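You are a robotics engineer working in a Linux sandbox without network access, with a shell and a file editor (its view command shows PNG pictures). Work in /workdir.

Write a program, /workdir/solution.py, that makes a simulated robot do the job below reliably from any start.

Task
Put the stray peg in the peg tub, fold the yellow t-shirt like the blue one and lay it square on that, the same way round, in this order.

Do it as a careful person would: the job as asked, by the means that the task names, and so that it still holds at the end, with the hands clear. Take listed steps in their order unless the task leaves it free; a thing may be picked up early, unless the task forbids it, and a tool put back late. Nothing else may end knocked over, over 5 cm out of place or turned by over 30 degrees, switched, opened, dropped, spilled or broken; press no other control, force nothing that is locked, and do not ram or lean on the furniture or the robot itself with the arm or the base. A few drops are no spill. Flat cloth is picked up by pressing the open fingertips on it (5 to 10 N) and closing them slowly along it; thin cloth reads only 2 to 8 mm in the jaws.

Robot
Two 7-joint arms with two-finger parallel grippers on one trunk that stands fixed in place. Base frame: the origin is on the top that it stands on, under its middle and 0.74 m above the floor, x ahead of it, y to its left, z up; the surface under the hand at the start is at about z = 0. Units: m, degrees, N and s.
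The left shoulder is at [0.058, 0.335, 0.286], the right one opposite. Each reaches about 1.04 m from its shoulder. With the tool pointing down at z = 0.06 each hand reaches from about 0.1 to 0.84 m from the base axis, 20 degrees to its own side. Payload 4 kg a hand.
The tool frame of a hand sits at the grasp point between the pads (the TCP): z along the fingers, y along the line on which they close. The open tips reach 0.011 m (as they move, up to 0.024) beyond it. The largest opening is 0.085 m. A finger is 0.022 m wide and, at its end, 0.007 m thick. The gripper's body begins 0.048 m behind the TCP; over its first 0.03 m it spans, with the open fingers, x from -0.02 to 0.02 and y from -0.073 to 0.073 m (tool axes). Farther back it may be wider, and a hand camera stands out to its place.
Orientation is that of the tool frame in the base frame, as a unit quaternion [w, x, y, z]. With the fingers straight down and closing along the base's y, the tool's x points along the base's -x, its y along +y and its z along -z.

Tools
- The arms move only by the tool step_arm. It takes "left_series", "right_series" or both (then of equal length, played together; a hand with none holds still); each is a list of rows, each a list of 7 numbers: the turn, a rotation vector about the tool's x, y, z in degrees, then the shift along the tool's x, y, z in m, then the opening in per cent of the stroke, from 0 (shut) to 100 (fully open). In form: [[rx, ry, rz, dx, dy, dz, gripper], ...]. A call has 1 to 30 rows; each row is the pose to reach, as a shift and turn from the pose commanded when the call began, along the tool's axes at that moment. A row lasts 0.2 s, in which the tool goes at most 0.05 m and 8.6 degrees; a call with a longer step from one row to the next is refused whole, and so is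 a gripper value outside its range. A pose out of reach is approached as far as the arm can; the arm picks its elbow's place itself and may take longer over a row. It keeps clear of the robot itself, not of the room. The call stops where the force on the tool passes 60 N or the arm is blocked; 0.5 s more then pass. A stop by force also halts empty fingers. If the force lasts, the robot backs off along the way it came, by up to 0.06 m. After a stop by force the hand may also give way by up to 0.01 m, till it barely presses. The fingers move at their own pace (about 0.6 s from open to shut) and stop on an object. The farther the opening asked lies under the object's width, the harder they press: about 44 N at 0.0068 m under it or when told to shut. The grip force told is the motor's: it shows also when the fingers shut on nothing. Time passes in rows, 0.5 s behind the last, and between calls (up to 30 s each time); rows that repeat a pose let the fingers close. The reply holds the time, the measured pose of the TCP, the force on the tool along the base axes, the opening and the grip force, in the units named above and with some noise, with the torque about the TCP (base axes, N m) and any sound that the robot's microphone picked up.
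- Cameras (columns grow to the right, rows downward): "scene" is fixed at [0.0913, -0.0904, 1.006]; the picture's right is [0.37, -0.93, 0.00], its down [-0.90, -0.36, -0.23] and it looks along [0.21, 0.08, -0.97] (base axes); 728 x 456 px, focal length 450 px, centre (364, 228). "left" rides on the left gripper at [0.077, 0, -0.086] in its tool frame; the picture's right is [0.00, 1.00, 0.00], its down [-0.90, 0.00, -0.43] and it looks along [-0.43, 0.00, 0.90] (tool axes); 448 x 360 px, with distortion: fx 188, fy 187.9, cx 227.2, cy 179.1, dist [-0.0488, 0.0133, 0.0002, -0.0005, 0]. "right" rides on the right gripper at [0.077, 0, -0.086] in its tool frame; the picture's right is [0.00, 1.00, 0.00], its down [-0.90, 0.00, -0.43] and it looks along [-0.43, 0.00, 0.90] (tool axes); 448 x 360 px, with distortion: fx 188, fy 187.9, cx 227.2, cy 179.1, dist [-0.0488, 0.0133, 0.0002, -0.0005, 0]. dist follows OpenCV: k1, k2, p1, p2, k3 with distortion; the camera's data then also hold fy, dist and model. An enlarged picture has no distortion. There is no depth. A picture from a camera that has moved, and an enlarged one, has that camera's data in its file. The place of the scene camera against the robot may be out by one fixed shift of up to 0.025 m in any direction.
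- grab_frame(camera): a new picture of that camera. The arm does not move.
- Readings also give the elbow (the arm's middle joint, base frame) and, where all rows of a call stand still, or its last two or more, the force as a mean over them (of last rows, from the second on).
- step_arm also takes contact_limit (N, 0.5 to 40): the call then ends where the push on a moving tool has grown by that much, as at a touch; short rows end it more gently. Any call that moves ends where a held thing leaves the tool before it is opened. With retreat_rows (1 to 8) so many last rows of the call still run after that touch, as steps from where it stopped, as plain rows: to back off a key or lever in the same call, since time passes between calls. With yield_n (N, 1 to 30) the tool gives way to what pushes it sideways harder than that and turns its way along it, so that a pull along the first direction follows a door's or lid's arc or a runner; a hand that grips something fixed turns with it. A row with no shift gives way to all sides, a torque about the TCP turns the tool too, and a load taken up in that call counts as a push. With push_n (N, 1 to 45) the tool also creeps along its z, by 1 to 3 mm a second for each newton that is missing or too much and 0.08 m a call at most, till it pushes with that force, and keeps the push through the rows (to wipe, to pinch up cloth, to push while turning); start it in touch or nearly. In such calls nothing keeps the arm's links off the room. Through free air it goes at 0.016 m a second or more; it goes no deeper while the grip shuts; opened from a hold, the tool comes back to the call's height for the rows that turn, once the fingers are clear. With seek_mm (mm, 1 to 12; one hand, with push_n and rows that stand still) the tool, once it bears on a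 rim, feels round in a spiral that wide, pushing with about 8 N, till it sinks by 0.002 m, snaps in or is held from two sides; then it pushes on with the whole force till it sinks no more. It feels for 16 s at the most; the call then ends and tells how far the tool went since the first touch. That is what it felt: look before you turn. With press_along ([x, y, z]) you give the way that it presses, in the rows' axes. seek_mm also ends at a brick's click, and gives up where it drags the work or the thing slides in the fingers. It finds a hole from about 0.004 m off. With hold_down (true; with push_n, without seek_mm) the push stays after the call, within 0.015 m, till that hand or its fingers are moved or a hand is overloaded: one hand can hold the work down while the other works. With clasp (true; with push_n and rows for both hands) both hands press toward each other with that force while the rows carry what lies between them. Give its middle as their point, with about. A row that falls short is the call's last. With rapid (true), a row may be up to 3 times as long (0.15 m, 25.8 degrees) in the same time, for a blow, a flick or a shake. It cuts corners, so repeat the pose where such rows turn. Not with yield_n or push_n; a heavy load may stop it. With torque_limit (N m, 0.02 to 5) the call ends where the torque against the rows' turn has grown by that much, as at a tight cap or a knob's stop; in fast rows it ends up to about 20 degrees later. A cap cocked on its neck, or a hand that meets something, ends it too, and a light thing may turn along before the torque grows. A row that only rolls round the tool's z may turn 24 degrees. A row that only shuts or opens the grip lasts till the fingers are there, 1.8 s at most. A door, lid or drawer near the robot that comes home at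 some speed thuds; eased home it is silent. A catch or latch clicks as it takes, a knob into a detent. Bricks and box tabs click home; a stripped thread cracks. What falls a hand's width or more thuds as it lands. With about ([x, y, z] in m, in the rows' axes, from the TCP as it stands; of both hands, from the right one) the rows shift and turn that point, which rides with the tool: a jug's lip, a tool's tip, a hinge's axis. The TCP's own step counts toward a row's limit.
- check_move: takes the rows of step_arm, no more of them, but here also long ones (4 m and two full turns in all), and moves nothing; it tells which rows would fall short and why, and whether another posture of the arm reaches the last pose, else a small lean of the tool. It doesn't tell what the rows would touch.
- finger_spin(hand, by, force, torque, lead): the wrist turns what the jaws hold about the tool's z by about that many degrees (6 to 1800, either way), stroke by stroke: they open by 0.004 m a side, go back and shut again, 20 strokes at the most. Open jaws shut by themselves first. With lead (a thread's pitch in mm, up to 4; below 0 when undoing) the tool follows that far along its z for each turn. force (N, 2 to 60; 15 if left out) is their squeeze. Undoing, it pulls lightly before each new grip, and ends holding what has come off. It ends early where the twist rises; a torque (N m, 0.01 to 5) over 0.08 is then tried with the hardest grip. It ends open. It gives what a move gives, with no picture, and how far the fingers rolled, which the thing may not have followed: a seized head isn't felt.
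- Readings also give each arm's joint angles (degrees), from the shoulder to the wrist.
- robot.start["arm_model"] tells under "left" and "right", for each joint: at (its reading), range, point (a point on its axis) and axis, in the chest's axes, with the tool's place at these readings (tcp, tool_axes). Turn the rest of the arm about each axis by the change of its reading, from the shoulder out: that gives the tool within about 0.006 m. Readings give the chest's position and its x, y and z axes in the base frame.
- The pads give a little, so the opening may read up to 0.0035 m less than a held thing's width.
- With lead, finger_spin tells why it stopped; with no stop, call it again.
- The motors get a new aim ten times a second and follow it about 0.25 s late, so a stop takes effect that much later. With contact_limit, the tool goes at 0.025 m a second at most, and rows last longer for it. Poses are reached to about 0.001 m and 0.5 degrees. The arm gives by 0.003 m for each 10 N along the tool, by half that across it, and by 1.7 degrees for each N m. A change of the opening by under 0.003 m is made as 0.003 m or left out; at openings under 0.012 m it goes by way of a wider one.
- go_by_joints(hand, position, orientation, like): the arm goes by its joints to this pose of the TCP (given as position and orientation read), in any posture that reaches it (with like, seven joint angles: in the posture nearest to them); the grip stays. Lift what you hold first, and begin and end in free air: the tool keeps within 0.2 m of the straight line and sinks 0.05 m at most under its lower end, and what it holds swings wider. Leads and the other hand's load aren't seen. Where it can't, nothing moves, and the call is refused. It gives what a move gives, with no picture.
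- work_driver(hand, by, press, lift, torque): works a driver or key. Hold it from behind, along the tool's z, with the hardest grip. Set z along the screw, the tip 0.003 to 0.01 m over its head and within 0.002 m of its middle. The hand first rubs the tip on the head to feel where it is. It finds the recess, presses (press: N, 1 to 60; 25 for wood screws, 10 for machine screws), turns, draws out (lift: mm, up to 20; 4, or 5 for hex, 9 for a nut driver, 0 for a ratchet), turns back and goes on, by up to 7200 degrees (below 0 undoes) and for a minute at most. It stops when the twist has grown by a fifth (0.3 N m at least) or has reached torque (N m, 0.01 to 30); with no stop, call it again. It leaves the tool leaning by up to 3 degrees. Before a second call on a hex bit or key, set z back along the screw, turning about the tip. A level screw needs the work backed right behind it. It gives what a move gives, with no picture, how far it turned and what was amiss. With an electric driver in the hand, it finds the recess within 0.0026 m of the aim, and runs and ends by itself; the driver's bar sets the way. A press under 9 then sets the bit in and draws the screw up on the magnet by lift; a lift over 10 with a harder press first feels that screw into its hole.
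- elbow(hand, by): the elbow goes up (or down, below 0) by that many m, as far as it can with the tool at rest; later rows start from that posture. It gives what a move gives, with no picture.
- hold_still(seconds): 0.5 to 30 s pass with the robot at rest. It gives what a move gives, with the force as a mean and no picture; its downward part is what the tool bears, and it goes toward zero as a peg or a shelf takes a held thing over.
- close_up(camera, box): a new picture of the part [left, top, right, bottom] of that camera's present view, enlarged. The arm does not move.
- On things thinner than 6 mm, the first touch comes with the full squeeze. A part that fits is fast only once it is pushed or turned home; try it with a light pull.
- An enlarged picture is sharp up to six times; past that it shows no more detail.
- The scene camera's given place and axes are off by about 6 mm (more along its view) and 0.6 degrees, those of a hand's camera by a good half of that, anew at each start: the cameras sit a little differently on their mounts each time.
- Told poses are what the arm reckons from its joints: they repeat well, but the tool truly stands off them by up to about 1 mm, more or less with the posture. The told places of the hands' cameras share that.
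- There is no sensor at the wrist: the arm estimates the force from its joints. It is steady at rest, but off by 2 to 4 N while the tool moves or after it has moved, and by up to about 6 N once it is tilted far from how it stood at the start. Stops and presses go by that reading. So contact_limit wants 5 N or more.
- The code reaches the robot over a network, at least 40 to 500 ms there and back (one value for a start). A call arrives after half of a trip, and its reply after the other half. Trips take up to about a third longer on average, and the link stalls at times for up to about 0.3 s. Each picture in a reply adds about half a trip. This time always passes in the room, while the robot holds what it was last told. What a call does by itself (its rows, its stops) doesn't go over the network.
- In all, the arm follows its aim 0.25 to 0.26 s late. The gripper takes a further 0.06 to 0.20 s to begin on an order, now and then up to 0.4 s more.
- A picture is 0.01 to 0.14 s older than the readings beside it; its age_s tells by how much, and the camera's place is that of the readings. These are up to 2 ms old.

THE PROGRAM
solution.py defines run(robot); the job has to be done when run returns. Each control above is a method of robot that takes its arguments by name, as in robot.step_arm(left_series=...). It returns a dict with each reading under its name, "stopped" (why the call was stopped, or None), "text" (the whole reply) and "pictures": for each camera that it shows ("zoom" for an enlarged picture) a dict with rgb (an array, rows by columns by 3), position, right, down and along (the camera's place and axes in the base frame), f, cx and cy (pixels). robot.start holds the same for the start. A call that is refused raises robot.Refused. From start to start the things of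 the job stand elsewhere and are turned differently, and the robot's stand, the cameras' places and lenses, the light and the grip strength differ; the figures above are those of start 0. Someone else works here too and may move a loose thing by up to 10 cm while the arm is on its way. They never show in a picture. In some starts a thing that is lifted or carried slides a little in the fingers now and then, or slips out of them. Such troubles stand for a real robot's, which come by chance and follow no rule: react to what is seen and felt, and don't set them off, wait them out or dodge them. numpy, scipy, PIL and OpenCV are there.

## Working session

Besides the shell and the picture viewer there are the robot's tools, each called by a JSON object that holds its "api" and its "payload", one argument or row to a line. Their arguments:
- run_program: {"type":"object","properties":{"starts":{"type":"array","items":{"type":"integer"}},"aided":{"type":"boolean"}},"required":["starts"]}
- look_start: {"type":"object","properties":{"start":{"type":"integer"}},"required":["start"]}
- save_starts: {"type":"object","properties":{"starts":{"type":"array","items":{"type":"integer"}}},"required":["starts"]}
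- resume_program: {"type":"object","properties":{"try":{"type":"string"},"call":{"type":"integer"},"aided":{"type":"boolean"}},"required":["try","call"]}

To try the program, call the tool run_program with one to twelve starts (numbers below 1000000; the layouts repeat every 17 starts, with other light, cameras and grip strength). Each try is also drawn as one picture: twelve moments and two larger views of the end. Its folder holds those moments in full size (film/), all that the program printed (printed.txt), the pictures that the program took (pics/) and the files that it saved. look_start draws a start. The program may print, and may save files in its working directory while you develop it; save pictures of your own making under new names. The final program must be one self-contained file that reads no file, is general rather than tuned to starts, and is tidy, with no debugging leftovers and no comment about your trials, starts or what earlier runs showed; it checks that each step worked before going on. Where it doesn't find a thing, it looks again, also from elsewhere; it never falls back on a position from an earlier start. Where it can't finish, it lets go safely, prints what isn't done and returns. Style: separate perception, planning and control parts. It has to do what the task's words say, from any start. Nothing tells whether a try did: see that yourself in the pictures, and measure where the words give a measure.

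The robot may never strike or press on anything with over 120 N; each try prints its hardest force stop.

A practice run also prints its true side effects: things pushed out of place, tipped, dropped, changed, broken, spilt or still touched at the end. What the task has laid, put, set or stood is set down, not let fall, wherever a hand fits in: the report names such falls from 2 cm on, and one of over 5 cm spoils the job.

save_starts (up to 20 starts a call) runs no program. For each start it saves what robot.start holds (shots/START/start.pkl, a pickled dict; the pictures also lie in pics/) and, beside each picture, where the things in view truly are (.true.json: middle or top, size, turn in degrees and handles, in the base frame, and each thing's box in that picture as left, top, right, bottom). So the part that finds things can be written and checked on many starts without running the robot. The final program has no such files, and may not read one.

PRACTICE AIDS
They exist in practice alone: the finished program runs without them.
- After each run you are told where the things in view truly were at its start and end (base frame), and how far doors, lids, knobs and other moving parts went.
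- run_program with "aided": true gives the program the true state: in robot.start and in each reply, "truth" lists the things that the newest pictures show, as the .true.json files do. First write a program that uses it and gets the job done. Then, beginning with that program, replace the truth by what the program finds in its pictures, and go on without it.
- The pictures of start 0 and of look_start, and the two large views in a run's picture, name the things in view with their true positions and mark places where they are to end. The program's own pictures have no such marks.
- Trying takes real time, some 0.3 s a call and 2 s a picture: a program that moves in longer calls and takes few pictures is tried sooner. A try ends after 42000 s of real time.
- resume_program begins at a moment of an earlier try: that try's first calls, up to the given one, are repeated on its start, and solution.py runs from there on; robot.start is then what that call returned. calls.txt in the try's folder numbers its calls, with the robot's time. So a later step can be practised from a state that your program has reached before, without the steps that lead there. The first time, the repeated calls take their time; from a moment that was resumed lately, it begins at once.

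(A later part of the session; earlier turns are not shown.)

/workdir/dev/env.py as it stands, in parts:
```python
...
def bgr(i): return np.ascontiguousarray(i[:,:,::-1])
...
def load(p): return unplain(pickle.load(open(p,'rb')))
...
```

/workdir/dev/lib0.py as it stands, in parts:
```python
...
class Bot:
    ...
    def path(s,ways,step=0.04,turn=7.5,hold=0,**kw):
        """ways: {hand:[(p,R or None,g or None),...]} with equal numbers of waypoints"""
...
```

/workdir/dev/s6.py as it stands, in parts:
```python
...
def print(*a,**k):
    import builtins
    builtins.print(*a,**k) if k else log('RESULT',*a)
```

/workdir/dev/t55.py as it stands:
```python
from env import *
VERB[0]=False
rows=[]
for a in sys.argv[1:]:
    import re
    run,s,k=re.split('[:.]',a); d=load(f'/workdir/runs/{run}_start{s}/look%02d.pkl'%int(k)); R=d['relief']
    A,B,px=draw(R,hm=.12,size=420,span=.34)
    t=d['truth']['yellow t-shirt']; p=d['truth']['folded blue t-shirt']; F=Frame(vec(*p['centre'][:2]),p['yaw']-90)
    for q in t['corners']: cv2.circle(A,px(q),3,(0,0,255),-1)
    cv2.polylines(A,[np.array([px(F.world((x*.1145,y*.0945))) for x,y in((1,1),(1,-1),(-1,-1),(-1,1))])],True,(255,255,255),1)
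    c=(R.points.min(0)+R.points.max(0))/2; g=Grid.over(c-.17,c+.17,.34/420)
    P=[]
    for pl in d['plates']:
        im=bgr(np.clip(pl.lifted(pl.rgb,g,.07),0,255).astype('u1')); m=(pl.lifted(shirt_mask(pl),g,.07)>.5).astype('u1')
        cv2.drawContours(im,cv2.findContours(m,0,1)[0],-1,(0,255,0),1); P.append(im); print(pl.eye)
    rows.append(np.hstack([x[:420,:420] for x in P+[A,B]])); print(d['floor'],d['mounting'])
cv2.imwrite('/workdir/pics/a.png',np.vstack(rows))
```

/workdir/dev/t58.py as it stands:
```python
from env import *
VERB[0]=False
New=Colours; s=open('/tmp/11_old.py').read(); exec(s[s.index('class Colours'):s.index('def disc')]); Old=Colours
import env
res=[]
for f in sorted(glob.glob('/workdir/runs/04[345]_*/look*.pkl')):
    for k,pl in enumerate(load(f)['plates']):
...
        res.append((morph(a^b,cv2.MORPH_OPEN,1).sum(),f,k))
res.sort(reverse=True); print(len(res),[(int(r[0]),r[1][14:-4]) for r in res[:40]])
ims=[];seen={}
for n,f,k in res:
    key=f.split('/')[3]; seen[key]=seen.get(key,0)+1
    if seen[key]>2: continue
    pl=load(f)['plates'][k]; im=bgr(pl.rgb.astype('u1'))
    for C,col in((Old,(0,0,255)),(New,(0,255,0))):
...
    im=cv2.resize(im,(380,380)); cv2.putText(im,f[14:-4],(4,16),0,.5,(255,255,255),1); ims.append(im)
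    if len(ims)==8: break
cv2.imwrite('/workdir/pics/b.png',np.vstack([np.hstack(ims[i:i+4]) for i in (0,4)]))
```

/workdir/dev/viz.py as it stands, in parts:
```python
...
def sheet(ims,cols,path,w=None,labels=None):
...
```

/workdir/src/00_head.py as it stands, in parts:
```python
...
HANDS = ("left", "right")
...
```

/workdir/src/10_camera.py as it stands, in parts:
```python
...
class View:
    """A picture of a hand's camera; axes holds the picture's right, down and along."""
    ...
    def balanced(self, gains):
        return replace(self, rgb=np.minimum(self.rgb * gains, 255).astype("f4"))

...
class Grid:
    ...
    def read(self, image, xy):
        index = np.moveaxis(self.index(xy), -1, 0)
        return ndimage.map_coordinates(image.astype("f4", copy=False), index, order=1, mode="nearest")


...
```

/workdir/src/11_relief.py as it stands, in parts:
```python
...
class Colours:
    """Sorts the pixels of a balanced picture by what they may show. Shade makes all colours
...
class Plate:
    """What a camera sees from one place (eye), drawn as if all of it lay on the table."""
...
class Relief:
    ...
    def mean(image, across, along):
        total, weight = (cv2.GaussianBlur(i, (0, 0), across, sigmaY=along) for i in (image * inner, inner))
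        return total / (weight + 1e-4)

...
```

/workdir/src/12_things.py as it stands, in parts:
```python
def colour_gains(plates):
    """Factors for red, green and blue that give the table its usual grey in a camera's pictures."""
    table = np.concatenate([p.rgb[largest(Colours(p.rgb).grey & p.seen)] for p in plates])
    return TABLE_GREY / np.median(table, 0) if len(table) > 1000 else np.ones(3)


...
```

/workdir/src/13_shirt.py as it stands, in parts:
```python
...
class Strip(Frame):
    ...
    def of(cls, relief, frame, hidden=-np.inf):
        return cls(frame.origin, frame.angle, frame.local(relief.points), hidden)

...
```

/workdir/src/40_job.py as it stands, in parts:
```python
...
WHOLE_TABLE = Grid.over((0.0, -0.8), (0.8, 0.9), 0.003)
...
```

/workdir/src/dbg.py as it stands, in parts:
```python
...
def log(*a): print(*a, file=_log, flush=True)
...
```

```bash
cd /workdir && cat src/20_reach.py src/22_fold.py
```

```text
# ======================================================================================
# Planning: where the hands fit
# ======================================================================================

HAND_BALLS = np.array([[0, 0.02, -0.015, 0.02], [0, -0.02, -0.015, 0.02], [0, 0.036, -0.06, 0.028],
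                       [0, -0.036, -0.06, 0.028], [0.078, 0, -0.092, 0.028], [0, 0, -0.12, 0.043],
                       [0, 0, -0.18, 0.046], [0, 0, -0.24, 0.048], [0, 0, -0.3, 0.052]])  # tool frame
RADII = np.r_[HAND_BALLS[:, 3], np.full(5, 0.055), np.full(5, 0.062)]
SLIM_RADII = np.r_[0.008, 0.008, HAND_BALLS[2:, 3]]  # of the hand, where it stands beside a thing
THINGS_TOP = 0.042
ROLL_RANGE = 158
LOOK_SPACING = 0.15
COARSE_LEANS = LEANS[(LEANS % 6 == 0).all(1) & (length(LEANS) <= 60)]


@dataclass
class Layout:
    """What stands on the table and has to be kept clear of."""
    table: Box
    tub: Box
    pile: Box

    @property
    def edge(self):
        return self.table.origin[0] + self.table.size[0] / 2

    def from_things(self, points):
        return np.minimum(self.tub.distance(points), self.pile.distance(points))

    def lowest(self, xy):
        """How low a closed hand may go at a place."""
        return 0.08 if self.from_things(xy) < 0.035 else 0.0


def balls(hand, pose):
    """Centres of balls that cover a hand, its forearm and its upper arm; the pose may hold many leans."""
    elbow, wrist = arm_points(hand, pose.p, pose.lean)
    held = pose.tcp[..., None, :] + HAND_BALLS[:, :3] @ np.swapaxes(pose.rotation.as_matrix(), -1, -2)
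    links = [np.linspace(a, b, 6, axis=-2)[..., 1:, :] for a, b in ((wrist, elbow), (elbow, SHOULDER[hand]))]
    return np.concatenate([held, *links], -2)


def room_between(poses):
    """The distance between the two arms at these poses; with many leans, for each pair of them."""
    a, b = (balls(h, poses[h]) for h in HANDS)
    gaps = cdist(a.reshape(-1, 3), b.reshape(-1, 3)).reshape(-1, len(RADII), *b.shape[:-1])
    return np.squeeze((np.moveaxis(gaps, 1, -2) - RADII[:, None] - RADII).min((-2, -1)))


def awkwardness(layout, hand, pose):
    """Zero for a pose that suits the arm and is clear of the stands, the table and the things on it;
    about 1 where it fails."""
    centres = balls(hand, pose)[..., :-5, :]
    own = centres[..., :len(HAND_BALLS), :]
    rooms = (from_robot(centres[..., :2]) - RADII[:-5] + excess(centres[..., 2] - 0.36) - 0.013,
             centres[..., 2:, 2] - RADII[2:-5] - 0.015,
             np.hypot(excess(layout.from_things(own[..., :2])), excess(own[..., 2] - THINGS_TOP)) - SLIM_RADII)
    roll = np.abs(pose.side - neutral_side(hand, pose.p, pose.lean))
    return (arm_strain(hand, pose.p, pose.lean) / 4 + excess(0.008 - np.concatenate(rooms, -1).min(-1)) / 0.008
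            + excess(roll - ROLL_RANGE + 12) / 12)


def crowding(poses):
    """Zero where the arms are well clear of each other; about 1 where they would meet."""
    return excess(0.027 - room_between(poses)) / 0.02


def paired(layout, poses, pinching=False):
    """Both hands' poses with leans near their own, at which both arms are at ease and clear of each
    other; and what that costs. While pinching, a lean that lifts a fingertip costs more, most for the outer one."""
    options, costs = {}, {}
    for hand, q in poses.items():
        leans = np.vstack([q.lean, COARSE_LEANS])
        away = length(leans - q.lean)
        cost = away / 150 + (away / 45) ** 2 + 3 * awkwardness(layout, hand, replace(q, lean=leans))
        if pinching:
            cost += np.maximum(leans @ q.inward / 20, leans @ q.inward / -8)
        best = np.argsort(cost)[:90]
        options[hand], costs[hand] = replace(q, lean=leans[best]), cost[best]
    total = costs["left"][:, None] + costs["right"] + 3 * crowding(options)
    chosen = np.unravel_index(total.argmin(), total.shape)
    return {h: replace(poses[h], lean=options[h].lean[k]) for h, k in zip(HANDS, chosen)}, float(total.min())


def grasp_poses(layout, hand, p, closing, gap):
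    """Both ways to stand at p with the fingers closing along a bearing, as upright as there is room
    for; each with a cost. A lean along the closing line lifts one fingertip, so it costs more."""
    leans = LEANS[length(LEANS) <= 50]
    neutral = neutral_side(hand, p, vec(0, 0))
    ways = []
    for side in neutral + wrap(closing + vec(90, -90) - neutral):
        cost = (length(leans) / 150 + (length(leans) / 45) ** 2 + np.abs(leans @ heading(closing)) / 20
                + 3 * awkwardness(layout, hand, Pose(p, side, leans, gap)))
        ways.append((cost.min(), Pose(p, side, leans[np.argmin(cost)], gap)))
    return ways


def around(spot, reach):
    """The low and the high corner of a square zone of the table."""
    return np.asarray(spot, float) + vec([-reach], [reach])


def viewpoints(zone):
    """Poses of both hands, side by side, from which their cameras show a zone with most to spare."""
    x, z, pitch, roll = (g.ravel() for g in np.meshgrid(np.arange(0.28, 0.53, 0.02), np.arange(0.42, 0.57, 0.02),
                                                        np.arange(-20.0, 13, 2), (0.0, 6, 12)))
    sine, cosine = np.sin(np.radians(pitch)), np.cos(np.radians(pitch))
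    eye_x, eye_z = x + 0.077 * cosine - 0.086 * sine, z + 0.077 * sine + 0.086 * cosine
    near, far = (eye_x + eye_z * np.tan(np.radians(pitch + limit)) for limit in (-32.5, 18))
    spare = np.minimum(np.minimum(zone[0, 0] - near, far - zone[1, 0]), 0.06)
    cost = -10 * spare + np.abs(z - 0.48) + np.abs(pitch) / 100 + np.abs(x - 0.38) / 4 + roll / 60
    poses = {}
    for hand in HANDS:
        y = np.clip(zone[:, 1].mean(), 0.06, 0.3) + OUTWARD[hand] * LOOK_SPACING
        p, lean = np.stack([x, np.full_like(x, y), z], -1), np.stack([pitch, -OUTWARD[hand] * roll], -1)
        best = np.argmin(cost + arm_strain(hand, p, lean))
        poses[hand] = Pose(p[best], 0.0, lean[best], STROKE)
    return poses


# ======================================================================================
# Planning: folding and stacking
# ======================================================================================

THICK_BITE = 0.027
GROWTH = vec(0.011, 0.02)  # of the folded shirt, in length and in width, as it is carried and laid
# For each hand, the angles by which its pinch may be turned, and what they cost.
NO_TURNS = {h: [(0, 0)] for h in HANDS}
SIDE_TURNS = {h: [(angle, abs(angle) / 100) for angle in (0, -30, 30, -60, 60)] for h in HANDS}
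CORNER_TURNS = {h: list(zip(OUTWARD[h] * vec(0, -25, -50, 25, 50), (0, 0.15, 0.55, 0.6, 2.6))) for h in HANDS}
ASIDE = {"left": Pose(vec(0.42, 0.5, 0.42), 0.0, vec(0, 0), STROKE),
         "right": Pose(vec(0.5, -0.22, 0.38), 0.0, vec(0, 0), STROKE)}


@dataclass
class Move:
    """Pinches, the poses through which each hand then goes, and the way it strokes on letting go."""
    pinches: dict
    path: list
    sweep: np.ndarray
    cost: float


def arch(start, end, rise, last):
    """Points of an arch from a pinch on the table to the height last."""
    t = np.linspace(0.2, 1, 5)[:, None]
    ahead = 0.2 * t + 0.4 * (1 - np.cos(np.pi * t))
    return np.c_[start + (end - start) * ahead, TIP_ON_TABLE + (last - TIP_ON_TABLE) * t + rise * np.sin(np.pi * t)]


def two_handed(layout, spots, turns, route, sweep):
    """Moves in which both hands pinch their spots, turned by one of their turns at its cost, and then
    follow a route. That gives for each waypoint their places, their turn, and the lean they prefer."""
    ways = [[(cost / 4 + more, q) for angle, more in turns[h] if can_pinch(layout, turned(spots[h], angle))
             for cost, q in pinch_poses(layout, h, turned(spots[h], angle))] for h in HANDS]
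    pairs = [(a + b, {"left": left, "right": right}) for (a, left), (b, right) in itertools.product(*ways)]
    moves = []
    for basic, pinches in sorted(pairs, key=lambda pair: pair[0] + paired(layout, pair[1], pinching=True)[1])[:14]:
        planned = [paired(layout, {h: Pose(places[h], q.side + turn, lean, 0) for h, q in pinches.items()})
                   for places, turn, lean in route]
        path, costs = zip(*planned)
        for hand, q in pinches.items():
            needed = np.mean([poses[hand].lean @ heading(poses[hand].side) for poses in path[len(path) // 2:]])
            pinches[hand] = replace(q, lean=np.clip(0.7 * needed, -28, 28) * heading(q.side))
        pinches, cost = paired(layout, pinches, pinching=True)
        moves.append(Move(pinches, list(path), sweep, basic + cost + max(costs) + np.mean(costs)))
    return moves


def easiest(moves):
    return sorted((move for move in moves if move.cost < 9), key=lambda move: move.cost)


def side_folds(layout, seen, frame, sign, half):
    """Moves that take one side (sign 1 for the left) by its sleeve and its hem and lay it on the back.
    The fold is to lie half from the middle at the chest, and a little nearer at the hem; the hands
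    stop short by what its bend takes up."""
    inward = -sign * frame.axes[1]
    side = Strip.of(seen.relief, Frame(frame.origin, bearing(inward)))
    sleeve = max((s for s in seen.spots if s.xy[0] < layout.edge - 0.02),
                 key=lambda s: sign * frame.local(s.xy)[1] - 0.5 * abs(frame.local(s.xy)[0] + 0.09))
    hem = seen.farthest(heading(frame.angle + 130 * sign))
    spots = pinchable(layout, seen, [edge_bite(side, side.local(sleeve.xy)[1], THICK_BITE),
                                     edge_bite(side, side.local(hem.xy)[1] + 0.007 * sign)], 0.07)
    if spots is None:
        return []
    outs = [sign * frame.local(s.held)[1] - half - more for s, more in zip(spots, (0.008, -0.005))]
    arches = [arch(s.held, s.held + 2 * out * inward, 0.8 * out, 0.033 + 0.1 * out) for s, out in zip(spots, outs)]
    moves = []
    for hands in itertools.permutations(HANDS):
        route = [(dict(zip(hands, places)), 0, vec(0, 0)) for places in zip(*arches)]
        moves += two_handed(layout, dict(zip(hands, spots)), SIDE_TURNS, route, 0.018 * inward)
    return easiest(moves)


def draw_back(layout, strip):
    """How far a strip has to be drawn back so that, once folded, it cannot slide off the table."""
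    overhang = strip.world((strip.collar, 0))[0] - layout.edge
    return overhang - 0.015 if overhang > 0.035 else 0.0


def cross_folds(layout, strip, long, back):
    """Moves that draw the strip back so far and bring its hem up its back, so that it ends as long as asked."""
    hem, fold = strip.hem, strip.collar - long - 0.017
    edges, middle = strip.edges(hem + 0.01, hem + 0.05), strip.edges(-0.2, -0.04).mean()
    spots, ways = {}, []
    for hand, edge in zip(HANDS, edges):
        spots[hand] = edge_bite(strip, edge - 0.018 * OUTWARD[hand], THICK_BITE)
        along, across = strip.local(spots[hand].held)
        start, end = strip.shifted(-back).world([(along, across), (2 * fold - along, across + middle - edges.mean())])
        ways.append(([at(start, 0.034)] if back else []) + list(arch(start, end, 0.115, 0.055)))
    route = [(dict(zip(HANDS, places)), 0, vec(0, 0)) for places in zip(*ways)]
    return easiest(two_handed(layout, spots, CORNER_TURNS, route, 0.018 * strip.axes[0]))


def carries(layout, packet, pile):
    """Moves that lift the folded shirt by its fold and lay it, turned face up, on the pile."""
    fold = packet.extent[0]
    long = packet.collar - fold + GROWTH[0] / 2
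    across = dict(zip(HANDS, packet.edges(fold, fold + 0.04) + (-0.015, 0.015)))
    spots = {h: edge_bite(packet, v, THICK_BITE) for h, v in across.items()}
    pinched = {h: packet.local(spot.held)[0] for h, spot in spots.items()}
    held = np.mean(list(pinched.values()))
    hanging = pile.top + long + 0.04
    end = long / 2 + 0.011 - (held - fold)

    def waypoint(frame, along, z, lean, upright=1.0):
        """The hand that holds nearer to the collar stays lower while the shirt hangs, and behind once it lies."""
        places = {h: at(frame.world((along - (1 - upright) * (pinched[h] - held), v)), z - upright * (pinched[h] - held))
                  for h, v in across.items()}
        return places, wrap(frame.angle - packet.angle), -lean * frame.axes[0]

    best = []
    for start in -long / 2 + vec(-0.014, -0.002, 0.012):
        between = Frame((packet.world((held + 0.08, 0)) + pile.world((start + 0.08, 0))) / 2,
                        packet.angle + wrap(pile.angle - packet.angle) / 2)
        route = [waypoint(packet, held + 0.025, 0.12, 0), waypoint(packet, held + 0.1, long + 0.03, 0),
                 waypoint(packet, held + 0.09, hanging, 5), waypoint(between, 0, hanging, 15)]
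        route += [waypoint(pile, along, z, 22, upright) for along, z, upright in (
            (start, hanging, 1), (start, hanging - 0.025, 1), (start + 0.4 * long, hanging - 0.025 - 0.4 * long, 0.6),
            (end - 0.03, pile.top + 0.055, 0.1), (end, pile.top + 0.035, 0))]
        best = easiest(two_handed(layout, spots, NO_TURNS, route, 0.03 * pile.axes[0]))
        if best and best[0].cost < 5:
            break
    return best
```

```bash
cd /workdir && cat src/30_control.py; sed -n 216,226p runs/046_start147/log.txt | cut -c1-250
```

```text
# ======================================================================================
# Control
# ======================================================================================

@dataclass
class To:
    """A waypoint; what is left out stays as it is. Without a lean, the hand leans as near to the
    wish as its arm allows. It takes at least so many rows of at most that step to get there."""
    p: np.ndarray = None
    side: float = None
    lean: np.ndarray = None
    gap: float = None
    wish: tuple = (0, 0)
    rows: int = 1
    step: float = None

    def after(self, hand, pose):
        lean = self.lean
        if lean is None:
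            lean = pose.lean if self.p is None else easy_lean(hand, self.p, self.wish)
        return Pose(pose.p if self.p is None else self.p, pose.side if self.side is None else self.side,
                    np.array(lean, float), pose.gap if self.gap is None else self.gap)


def to(pose, **how):
    return To(p=pose.p, side=pose.side, lean=pose.lean, gap=pose.gap, **how)


def joined(stages):
    """One set of ways from several that follow each other."""
    return {hand: [w for stage in stages for w in stage[hand]] for hand in stages[0]}


class Arms:
    """Moves both hands through waypoints given in the base frame."""

    def __init__(self, robot):
        self.robot = robot
        self.state = robot.hold_still(seconds=0.5)
        self.aim = {h: self.measured(h, self.gap(h) if self.gap(h) > 0.015 else 0.0) for h in HANDS}
        self.unsure = set()  # hands whose aim is only known from a reading

    def position(self, hand):
        return self.measured(hand, 0.0).p

    def gap(self, hand):
        return self.state[hand + "_finger_gap"]

    def force(self, hand):
        return np.array(self.state[hand + "_contact_force"])

    def measured(self, hand, gap):
        rotation = Rotation.from_quat(np.roll(self.state[hand + "_orientation"], -1))
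        fingers = rotation.apply([0, 0, 1.0])
        lean = unit(fingers[:2]) * np.degrees(np.arccos(np.clip(-fingers[2], -1, 1)))
        side = bearing((tilt(lean).inv() * rotation).apply([1.0, 0, 0]))
        roll = -OUTWARD[hand] * self.state[hand + "_joint angles"][6]
        p = self.state[hand + "_position"] + tip_offset(lean)
        about = neutral_side(hand, p, lean) + roll
        return Pose(p, about + wrap(side - about), lean, gap)

    @staticmethod
    def between(hand, start, end):
        """Close poses along the straight way, leaning more where the arm would else be cramped."""
        poses = [start.toward(end, t) for t in np.linspace(0, 1, 11)]
        allowed = 0.5 + max(arm_strain(hand, q.p, q.lean) for q in (start, end))
        return [q if arm_strain(hand, q.p, q.lean) <= allowed else replace(q, lean=easy_lean(hand, q.p, q.lean))
                for q in poses]

    def rows(self, ways, fast):
        """The poses, row by row, that take the hands through their waypoints in step."""
        rows = {h: [self.aim[h]] for h in ways}
        for stage in itertools.zip_longest(*ways.values(), fillvalue=To()):
            lines = {h: self.between(h, rows[h][-1], w.after(h, rows[h][-1])) for h, w in zip(ways, stage)}
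            needs = [[max(np.hypot(b.side - a.side, length(b.lean - a.lean)) / (22 if fast else 7.5),
                          length(b.p - a.p) / (w.step or (0.12 if fast else 0.045)), w.rows / 10)
                      for a, b in zip(line, line[1:])] for line, w in zip(lines.values(), stage)]
            passed = np.r_[0, np.cumsum(np.max(needs, 0))]
            marks = np.interp(np.linspace(0, passed[-1], int(np.ceil(passed[-1] - 1e-6)) + 1)[1:], passed, range(11))
            for h, line in lines.items():
                rows[h] += [line[k].toward(line[k + 1], mark - k) for mark in marks for k in [min(int(mark), 9)]]
        return {h: poses[1:] for h, poses in rows.items()}

    def series(self, rows):
        """Rows of poses as the steps from the present aim that the robot takes."""
        out = {}
        for hand, poses in rows.items():
            origin, back = self.aim[hand].tcp, self.aim[hand].rotation.inv()
            out[hand + "_series"] = [[*(back * q.rotation).as_rotvec(degrees=True).tolist(),
                                      *back.apply(q.tcp - origin).tolist(),
                                      float(min(100, 100 * q.gap / STROKE))] for q in poses]
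        return out

    def move(self, ways, fast=False, **options):
        """Take each hand of ways through its waypoints; tell whether all were reached."""
        rows = self.rows(ways, fast)
        if fast:
            options["rapid"] = True
        for first in range(0, len(next(iter(rows.values()))), 30):
            part = {h: poses[first:first + 30] for h, poses in rows.items()}
            self.state = self.robot.step_arm(**self.series(part), **options)
            short = bool(self.state["stopped"]) or "out of reach" in self.state["text"]
            for h, poses in part.items():
                self.aim[h] = self.aim_at_stop(h, poses) if short else poses[-1]
            note(self, list(part))  # DBG
            if short:
                return False
        return True

    def aim_at_stop(self, hand, poses):
        """What a hand aims at after it was stopped on its way through these poses."""
        if "on the row's line" not in self.state["text"]:
            self.unsure.add(hand)
            return self.measured(hand, poses[-1].gap)
        way = [a.toward(b, t) for a, b in zip([self.aim[hand]] + poses, poses) for t in np.linspace(0, 1, 31)]
        place = self.position(hand)
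        return min(way, key=lambda q: length(q.p - place))

    def travel(self, ways):
        """Move fast through free air, one hand after the other where the arms would else meet."""
        def room(order):
            now, least = dict(self.aim), 0.03
            for part in order:
                for poses in zip(*self.rows(part, False).values()):
                    now.update(zip(part, poses))
                    least = min(least, room_between(now))
            return round(float(least), 3)

        orders = [[ways]] + [[{h: ways[h]} for h in hands] for hands in itertools.permutations(ways)]
        if len(max(orders, key=room)) > 1: log('  in turn', [room(o) for o in orders])  # DBG
        return all(self.move(part, fast=True) for part in max(orders, key=room))

    def reaches(self, ways):
        """Whether the robot finds every waypoint in reach; nothing moves."""
        rows = self.rows(ways, True)
        stride = -(-len(next(iter(rows.values()))) // 30)
        try:
            reply = self.robot.check_move(**self.series({h: r[::-stride][::-1] for h, r in rows.items()}))
        except self.robot.Refused:
            return True
        if "fall short" in reply["text"]: log('  check:', reply['text'][:200])  # DBG
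        return "fall short" not in reply["text"]

    def straighten(self, hand):
        """Give an arm its aim anew if that is unsure, or if its elbow has swung aside."""
        joints, aim = self.state[hand + "_joint angles"], self.aim[hand]
        if abs(joints[2]) < 20 and hand not in self.unsure:
            return
        with suppress(self.robot.Refused):
            self.state = self.robot.go_by_joints(
                hand=hand, position=aim.tcp.tolist(), orientation=np.roll(aim.rotation.as_quat(), 1).tolist(),
                like=[joints[0] - joints[2], joints[1], 0.0, joints[3], 0.0, joints[5], joints[6]])
            self.unsure.discard(hand)
            if self.state["stopped"]:
                self.aim[hand] = self.aim_at_stop(hand, [aim])
        log('  straighten', hand, joints, self.state[hand + "_joint angles"]); note(self, [hand])  # DBG
PLAN move {'left': ([0.178, 0.219], 66, [12.0, 30.0]), 'right': ([0.183, 0.084], -64, [-12.0, 24.0])} [] 0 2.67
  [434.3 2677s] | l [0.167 0.189 0.074] s66 l[12. 30.] d[ 0. -0. -1.] g45.2 F[1.6, -0.3, -0.2] e0.10 | r [0.196 0.059 0.077] s-64 l[-12.  24.] d[ 0. -0.  0.] g44.8 F[0.8, 1.5, -0.4] e-0.19
  [436.7 2696s] | l [0.198 0.211 0.029] s66 l[12. 30.] d[-1.  1.  3.] g3.2 F[-4.0, -1.3, 10.9] e0.05 | r [0.203 0.094 0.029] s-64 l[-12.  24.] d[-1.  0.  3.] g2.5 F[-0.3, 0.2, 7.8] e-0.16
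  [438.2 2717s] | l [0.171 0.209 0.03 ] s66 l[-6. 20.] d[0. 0. 0.] g2.9 F[2.7, 0.4, 3.7] e0.12 | r [0.182 0.094 0.03 ] s-64 l[-11.  15.] d[0. 0. 0.] g2.5 F[1.6, 0.7, 3.1] e-0.09 
    >> ['right hand out of reach, approached as far as the arm can: row 3 (row 3: the arm would meet the other arm; short by 0.007 m and 4.0 degrees)'] [[61.2, 34.6, 4.5, 139.2, 7.1, 26.3, -130.3], [64.8, 38.9, 4.7, 118.5, -54.8, 24.3, -74.1]]
  [441.3 2745s] | l [0.17  0.21  0.092] s66 l[-6. 20.] d[-1.  0. -0.] g20.7 F[1.8, -1.5, -1.1] e0.19 | r [0.181 0.093 0.091] s-64 l[-11.  15.] d[-1. -1. -1.] g21.3 F[0.5, 1.0, -1.7] e-0.13
  [443.1 2746s] | l [0.2   0.211 0.17 ] s66 l[-6. 20.] d[-0.  1. -0.] g20.7 F[-0.2, 0.6, -3.1] e0.28 | r [0.2   0.093 0.17 ] s-64 l[-11.  15.] d[ 0. -1.  0.] g21.3 F[2.2, -1.9, -0.2] e-0.17
  in turn [0.008, 0.011, -0.017]
  [447.1 2749s] | l [0.38  0.313 0.479] s0 l[0. 0.] d[ 0.  1. -1.] g84.7 F[1.0, -0.9, -0.8] e0.33
  [449.9 2750s] | r [0.359 0.013 0.459] s0 l[2. 0.] d[-1.  1. -1.] g85.1 F[1.7, -0.4, -1.5] e-0.22
  straighten left [9.3, 2.4, 7.0, 72.4, -0.4, 105.4, -2.4] [9.5, 2.4, 6.9, 72.3, -0.4, 105.6, -2.6]
```

{"api": "save_starts", "payload": {
  "starts": [220,221,222,223,224,225,226,227,228,229,230,231,232,233,234,235,236,237,238,239]
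}}

```text
shots/220: start.pkl, pics/000_scene.true.json, pics/000_right.true.json, pics/000_left.true.json
shots/221: start.pkl, pics/000_scene.true.json, pics/000_right.true.json, pics/000_left.true.json
shots/222: start.pkl, pics/000_scene.true.json, pics/000_right.true.json, pics/000_left.true.json
shots/223: start.pkl, pics/000_scene.true.json, pics/000_right.true.json, pics/000_left.true.json
shots/224: start.pkl, pics/000_scene.true.json, pics/000_right.true.json, pics/000_left.true.json
shots/225: start.pkl, pics/000_scene.true.json, pics/000_right.true.json, pics/000_left.true.json
shots/226: start.pkl, pics/000_scene.true.json, pics/000_right.true.json, pics/000_left.true.json
shots/227: start.pkl, pics/000_scene.true.json, pics/000_right.true.json, pics/000_left.true.json
shots/228: start.pkl, pics/000_scene.true.json, pics/000_right.true.json, pics/000_left.true.json
shots/229: start.pkl, pics/000_scene.true.json, pics/000_right.true.json, pics/000_left.true.json
shots/230: start.pkl, pics/000_scene.true.json, pics/000_right.true.json, pics/000_left.true.json
shots/231: start.pkl, pics/000_scene.true.json, pics/000_right.true.json, pics/000_left.true.json
shots/232: start.pkl, pics/000_scene.true.json, pics/000_right.true.json, pics/000_left.true.json
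shots/233: start.pkl, pics/000_scene.true.json, pics/000_right.true.json, pics/000_left.true.json
shots/234: start.pkl, pics/000_scene.true.json, pics/000_right.true.json, pics/000_left.true.json
shots/235: start.pkl, pics/000_scene.true.json, pics/000_right.true.json, pics/000_left.true.json
shots/236: start.pkl, pics/000_scene.true.json, pics/000_right.true.json, pics/000_left.true.json
shots/237: start.pkl, pics/000_scene.true.json, pics/000_right.true.json, pics/000_left.true.json
shots/238: start.pkl, pics/000_scene.true.json, pics/000_right.true.json, pics/000_left.true.json
shots/239: start.pkl, pics/000_scene.true.json, pics/000_right.true.json, pics/000_left.true.json
```

{"api": "save_starts", "payload": {
  "starts": [240,241,242,243,244,245,246,247,248,249,250,251,252,253,254,255,256,257,258,259]
}}

```text
shots/240: start.pkl, pics/000_scene.true.json, pics/000_right.true.json, pics/000_left.true.json
shots/241: start.pkl, pics/000_scene.true.json, pics/000_right.true.json, pics/000_left.true.json
shots/242: start.pkl, pics/000_scene.true.json, pics/000_right.true.json, pics/000_left.true.json
shots/243: start.pkl, pics/000_scene.true.json, pics/000_right.true.json, pics/000_left.true.json
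shots/244: start.pkl, pics/000_scene.true.json, pics/000_right.true.json, pics/000_left.true.json
shots/245: start.pkl, pics/000_scene.true.json, pics/000_right.true.json, pics/000_left.true.json
shots/246: start.pkl, pics/000_scene.true.json, pics/000_right.true.json, pics/000_left.true.json
shots/247: start.pkl, pics/000_scene.true.json, pics/000_right.true.json, pics/000_left.true.json
shots/248: start.pkl, pics/000_scene.true.json, pics/000_right.true.json, pics/000_left.true.json
shots/249: start.pkl, pics/000_scene.true.json, pics/000_right.true.json, pics/000_left.true.json
shots/250: start.pkl, pics/000_scene.true.json, pics/000_right.true.json, pics/000_left.true.json
shots/251: start.pkl, pics/000_scene.true.json, pics/000_right.true.json, pics/000_left.true.json
shots/252: start.pkl, pics/000_scene.true.json, pics/000_right.true.json, pics/000_left.true.json
shots/253: start.pkl, pics/000_scene.true.json, pics/000_right.true.json, pics/000_left.true.json
shots/254: start.pkl, pics/000_scene.true.json, pics/000_right.true.json, pics/000_left.true.json
shots/255: start.pkl, pics/000_scene.true.json, pics/000_right.true.json, pics/000_left.true.json
shots/256: start.pkl, pics/000_scene.true.json, pics/000_right.true.json, pics/000_left.true.json
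shots/257: start.pkl, pics/000_scene.true.json, pics/000_right.true.json, pics/000_left.true.json
shots/258: start.pkl, pics/000_scene.true.json, pics/000_right.true.json, pics/000_left.true.json
shots/259: start.pkl, pics/000_scene.true.json, pics/000_right.true.json, pics/000_left.true.json
```

{"api": "save_starts", "payload": {
  "starts": [260,261,262,263,264,265,266,267,268,269,270,271,272,273,274,275,276,277,278,279]
}}

```text
shots/260: start.pkl, pics/000_scene.true.json, pics/000_right.true.json, pics/000_left.true.json
shots/261: start.pkl, pics/000_scene.true.json, pics/000_right.true.json, pics/000_left.true.json
shots/262: start.pkl, pics/000_scene.true.json, pics/000_right.true.json, pics/000_left.true.json
shots/263: start.pkl, pics/000_scene.true.json, pics/000_right.true.json, pics/000_left.true.json
shots/264: start.pkl, pics/000_scene.true.json, pics/000_right.true.json, pics/000_left.true.json
shots/265: start.pkl, pics/000_scene.true.json, pics/000_right.true.json, pics/000_left.true.json
shots/266: start.pkl, pics/000_scene.true.json, pics/000_right.true.json, pics/000_left.true.json
shots/267: start.pkl, pics/000_scene.true.json, pics/000_right.true.json, pics/000_left.true.json
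shots/268: start.pkl, pics/000_scene.true.json, pics/000_right.true.json, pics/000_left.true.json
shots/269: start.pkl, pics/000_scene.true.json, pics/000_right.true.json, pics/000_left.true.json
shots/270: start.pkl, pics/000_scene.true.json, pics/000_right.true.json, pics/000_left.true.json
shots/271: start.pkl, pics/000_scene.true.json, pics/000_right.true.json, pics/000_left.true.json
shots/272: start.pkl, pics/000_scene.true.json, pics/000_right.true.json, pics/000_left.true.json
shots/273: start.pkl, pics/000_scene.true.json, pics/000_right.true.json, pics/000_left.true.json
shots/274: start.pkl, pics/000_scene.true.json, pics/000_right.true.json, pics/000_left.true.json
shots/275: start.pkl, pics/000_scene.true.json, pics/000_right.true.json, pics/000_left.true.json
shots/276: start.pkl, pics/000_scene.true.json, pics/000_right.true.json, pics/000_left.true.json
shots/277: start.pkl, pics/000_scene.true.json, pics/000_right.true.json, pics/000_left.true.json
shots/278: start.pkl, pics/000_scene.true.json, pics/000_right.true.json, pics/000_left.true.json
shots/279: start.pkl, pics/000_scene.true.json, pics/000_right.true.json, pics/000_left.true.json
```

```bash
cd /workdir; cat > dev/t63.py <<'E'
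import cv2,glob,numpy as np,re,os,sys
from viz import sheet
rows=[];seen=set()
for d in glob.glob('/workdir/shots/*')+glob.glob('/workdir/runs/*_start*'):
    s=int(re.findall(r'\d+',d)[-1])
    if s in seen or not os.path.exists(d+'/pics/000_left.png'): continue
    if 'runs' in d and 'RESUME' in (open(d+'/log.txt').read() if os.path.exists(d+'/log.txt') else ''): continue
    seen.add(s)
    for h in ('left','right'):
        f=d+'/pics/000_%s.png'%h; im=cv2.imread(f)
        rows.append((int(np.percentile(im[...,1],90)),round(float((im[...,2]>250).mean()),3),s,h[0],f))
rows.sort(); print(len(rows))
print([r[:4] for r in rows[:8]]); print([r[:4] for r in rows[-16:]])
pick=rows[:4]+rows[-8:]
sheet([cv2.imread(r[4]) for r in pick],4,'/workdir/pics/a.png',w=336,labels=['%d%s'%r[2:4] for r in pick])
E
cd dev; python3 t63.py
```

```text
242
[(124, 0.0, 234, 'l'), (126, 0.0, 259, 'r'), (127, 0.0, 223, 'r'), (128, 0.0, 96, 'l'), (129, 0.0, 205, 'r'), (129, 0.0, 217, 'r'), (129, 0.0, 228, 'r'), (129, 0.0, 273, 'r')]
[(193, 0.034, 269, 'l'), (195, 0.003, 219, 'l'), (196, 0.0, 200, 'l'), (196, 0.002, 274, 'r'), (197, 0.005, 5, 'r'), (198, 0.011, 9, 'r'), (198, 0.021, 213, 'r'), (201, 0.0, 203, 'l'), (203, 0.014, 5, 'l'), (203, 0.022, 269, 'r'), (204, 0.029, 277, 'r'), (208, 0.001, 200, 'r'), (210, 0.03, 227, 'r'), (212, 0.024, 220, 'r'), (216, 0.03, 236, 'l'), (255, 0.353, 121, 'r')]
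```

View /workdir/pics/a.png

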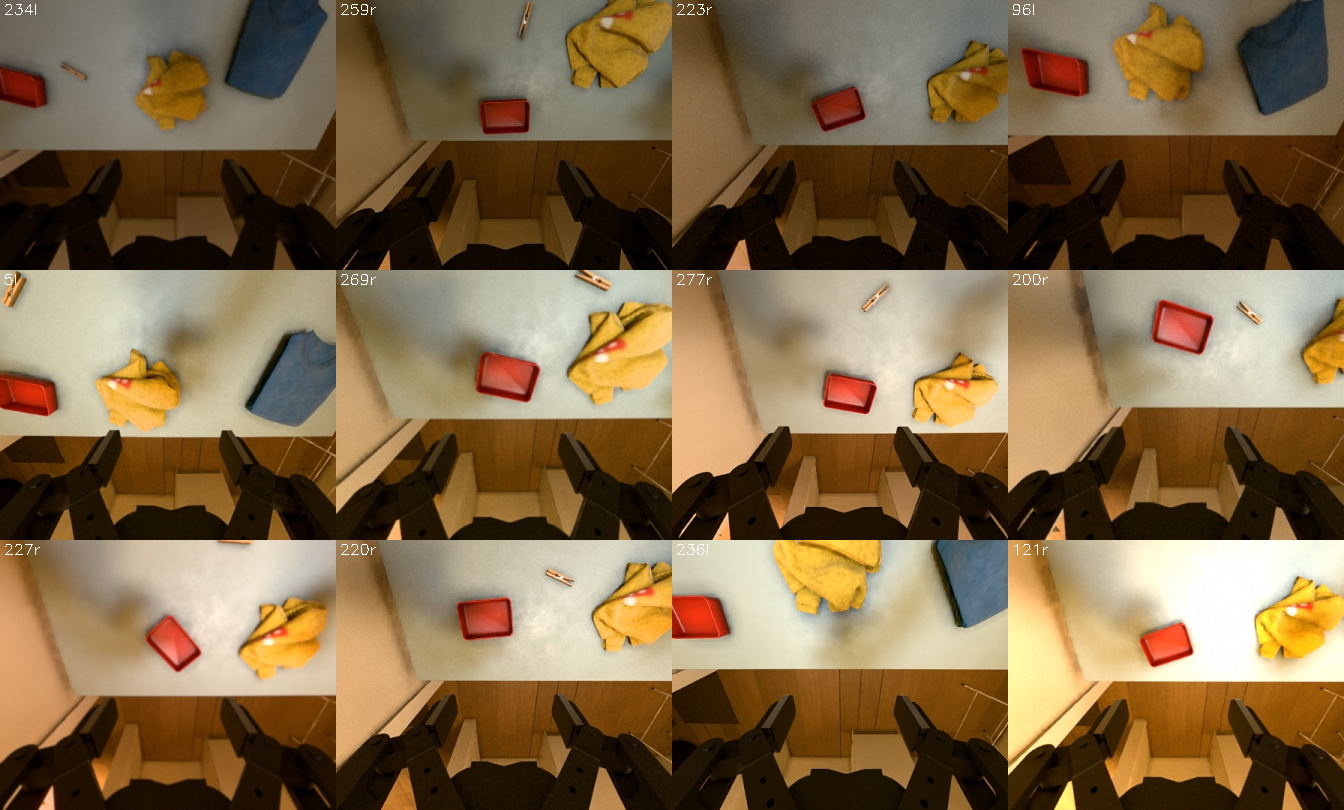

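```bash
cd /workdir && cat dev/ed.py; grep -n "shirt_mask" src/*.py dev/t58.py dev/t55.py | cut -c1-170; cat dev/t61.py; cat src/dbg.py; cat dev/s6.py
```

```text
import os; os.chdir('/workdir/src')
def sub(p,a,b):
    s=open(p).read(); assert a in s,(p,a); open(p,'w').write(s.replace(a,b))
def between(p,a,b,new):
    s=open(p).read(); i=s.index(a); j=s.index(b,i+1) if b else len(s); open(p,'w').write(s[:i]+new+s[j:])
def add(p,t): open(p,'a').write(t)
src/11_relief.py:198:def shirt_mask(plate):
src/40_job.py:47:        shirt = WHOLE_TABLE.points()[shirt_mask(self.eyes.plate([view], WHOLE_TABLE))]
src/41_cloth.py:11:            masks = [shirt_mask(p) for p in wide]
src/41_cloth.py:23:            relief = relief_of(plates, [shirt_mask(p) for p in plates], lowest, max(0.105, lowest + 0.07))
dev/t58.py:8:        env.Colours=Old; a=shirt_mask(pl); env.Colours=New; b=shirt_mask(pl)
dev/t58.py:17:        env.Colours=C; cv2.drawContours(im,cv2.findContours(shirt_mask(pl).astype('u1'),0,1)[0],-1,col,1)
dev/t55.py:14:        im=bgr(np.clip(pl.lifted(pl.rgb,g,.07),0,255).astype('u1')); m=(pl.lifted(shirt_mask(pl),g,.07)>.5).astype('u1')
"""cross folds planned anew"""
from env import *
import re,time
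VERB[0]=False
def desc(mv,S): return ' '.join('%s turn%4.0f side%5.0f along%4.0f cross%4.0f |'%(h[0],-OUTWARD[h]*wrap(bearing(q.inward)-S.angle),q.side,q.lean@q.inward,q.lean@left_of(q.inward)) for h,q in mv.pinches.items())+' %.1f'%mv.cost
for run in sys.argv[1:]:
 for D in sorted(glob.glob(f'/workdir/runs/{run}_*')):
  for part in [p for p in open(D+'/log.txt').read().split('LOOK ')[1:] if 'STRIP' in p][:1]:
    k=int(part.split()[0]); d=load(D+'/look%02d.pkl'%k); L=d['layout']; F=Sighting(load(D+'/look%02d.pkl'%(k-2))['relief'],L.edge).fit
    S=Strip.of(d['relief'],F).squared(-.3,-.05).with_overhang(L.edge); t=time.time()
    m=cross_folds(L,S,.216,*([draw_back(L,S)] if 'draw_back' in globals() else []))
    print(D[-11:],'L%2d'%(int(D.split('start')[1])%17),S.world((S.hem,0)).round(2),'%3.0f'%S.angle,'over%4.0f'%((S.world((S.collar,0))[0]-L.edge)*1000),m and desc(m[0],S),'%.1fs'%(time.time()-t))
import time as _time, pickle as _pickle
_T0 = _time.time(); _log = open('log.txt', 'w')
def log(*a): print(*a, file=_log, flush=True)
def note(s, hs):
    st = s.state
    extra = [l for l in st['text'].split('\n') if 'as much as was asked' not in l and not l.startswith(('time', 'left_', 'right_', 'chest', 'left joints', 'right joints', 'stops so', 'hardest press'))]
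    log(f"  [{st['time']:.1f} {_time.time()-_T0:.0f}s]", *[f"| {h[0]} {np.round(s.position(h),3)} s{s.aim[h].side:.0f} l{np.round(s.aim[h].lean)} d{np.round((s.position(h)-s.aim[h].p)*1000)} g{s.gap(h)*1000:.1f} F{st[h+'_contact_force']} e{st[h+'_elbow'][1]:.2f}" for h in hs], *(['\n    >>', extra, [st[h+'_joint angles'] for h in hs]] if extra else []))
import dataclasses as _dc
def _plain(o):
    if _dc.is_dataclass(o): return {'__c': type(o).__name__, **{f.name: _plain(getattr(o, f.name)) for f in _dc.fields(o)}}
    if isinstance(o, dict): return {k: _plain(v) for k, v in o.items()}
    if isinstance(o, (list, tuple)): return [_plain(v) for v in o]
    if isinstance(o, np.ndarray) and o.ndim == 3 and o.shape[2] == 3 and o.size > 9000: return np.clip(o + .5, 0, 255).astype('u1')
    return o
def dump(name, obj): _pickle.dump(_plain(obj), open(name + '.pkl', 'wb'))
_N = [0]; _TRUTH = {}
class Spy:
    def __init__(s, r): s._r = r
    def __getattr__(s, k):
        f = getattr(s._r, k)
        if k not in ('grab_frame', 'close_up'): return f
        def g(**kw):
            r = f(**kw)
            for t in r.get('truth', []):
                if 'centre' in t: _TRUTH[t['name']] = t
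            return r
        return g
def snapshot(job, plates, relief):
    _N[0] += 1; t = _TRUTH.get('yellow t-shirt', {})
    dump('look%02d' % _N[0], dict(plates=plates, relief=relief, layout=job.layout, truth=dict(_TRUTH), laid=job.laid, floor=job.floor, mounting=job.eyes.mounting, gains=job.eyes.gains, time=job.arms.state['time']))
    log('LOOK', _N[0], 'area %.3f' % relief.area, 'open', t.get('lies_open'), 'floor', job.floor.round(4))
def held_snapshot(job):
    job.eyes.robot.grab_frame(camera='scene'); t = _TRUTH.get('yellow t-shirt')
    log('HELD span %.3f' % job.span(), [round(job.arms.gap(h) * 1000, 1) for h in HANDS], t and {h: np.round(length(np.array(t['own_corners'] + [t['neck']]) - job.arms.position(h)) * 100).astype(int).tolist() for h in HANDS})
def show(f): return ' '.join('%s=%.1f' % (k[:3], v) for k, v in f.items())
def _unplain(o):
    if isinstance(o, dict) and '__c' in o: return globals()[o['__c']](**{k: _unplain(v) for k, v in o.items() if k != '__c'})
    if isinstance(o, dict): return {k: _unplain(v) for k, v in o.items()}
    if isinstance(o, list): return [_unplain(v) for v in o]
    return o
def restore(robot):
    import glob
    f = min(glob.glob('/workdir/dev/states/*.pkl'), key=lambda f: abs(float(f.split('/')[-1][:-4]) - robot.start['time']))
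    s = _unplain(_pickle.load(open(f, 'rb'))); log('RESUME', s['name'], robot.start['time'])
    robot.start['pictures'] = {h: dict(rgb=np.zeros((4, 4, 3)), right=[1, 0, 0], down=[0, 1, 0], along=[0, 0, 1], position=[0, 0, 0], f=1, cx=1, cy=1) for h in HANDS}
    job = Job(Spy(robot)); job.layout, job.floor, job.laid, job.shirt_zone = s['layout'], s['floor'], s['laid'], s['zone']
    job.eyes.mounting, job.eyes.gains = s['mounting'], s['gains']
    return job, s
_P = [0]
def shots(job, name, cams=HANDS):
    for c in cams:
        _P[0] += 1; cv2.imwrite('shot%02d_%s_%s.png' % (_P[0], name, c), np.asarray(job.eyes.robot.grab_frame(camera=c)['pictures'][c]['rgb'])[..., ::-1])
MOST_HOLDS=22; STRICTNESS=STRICTNESS[:3]
_run=run
def run(robot):
    try: _run(Spy(robot))
    except Exception:
        import traceback; log(traceback.format_exc())
    log('TRUTH',_TRUTH.get('yellow t-shirt'),_TRUTH.get('folded blue t-shirt'))
    log('done')
def print(*a,**k):
    import builtins
    builtins.print(*a,**k) if k else log('RESULT',*a)
```

```bash
cd /workdir/dev && cat > t65.py <<'E'
from env import *
def view(f,h):
    j=json.load(open(f[:-4]+'.json')); j['rgb']=cv2.imread(f)[...,::-1].copy(); return View.of(h,j)
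d='/workdir/runs/046_start121'
views,close=load(d+'/calib.pkl')
gains={h: colour_gains([Plate.of([v], WHOLE_TABLE) for v in views if v.hand == h]) for h in HANDS}
print(gains)
ims=[bgr(c.rgb) for c in close[2:]]+[np.dstack([close[3].rgb[...,k]]*3) for k in (1,2)]
for f,h in (('013_right','right'),('020_right','right')):
    p=Plate.of([view(d+'/pics/%s.png'%f,h).balanced(gains[h])],WHOLE_TABLE)
    c=Colours(p.rgb)
    ims+=[bgr(p.rgb.astype('u1')),np.dstack([c.blue*255,c.yellow*255,c.grey*120+c.red*255]).astype('u1')]
sheet(ims,4,'/workdir/pics/a.png',w=400)
E
python3 t65.py
```

```text
{'left': array([0.828, 0.84 , 0.81 ]), 'right': array([0.512, 0.491, 0.486])}
```

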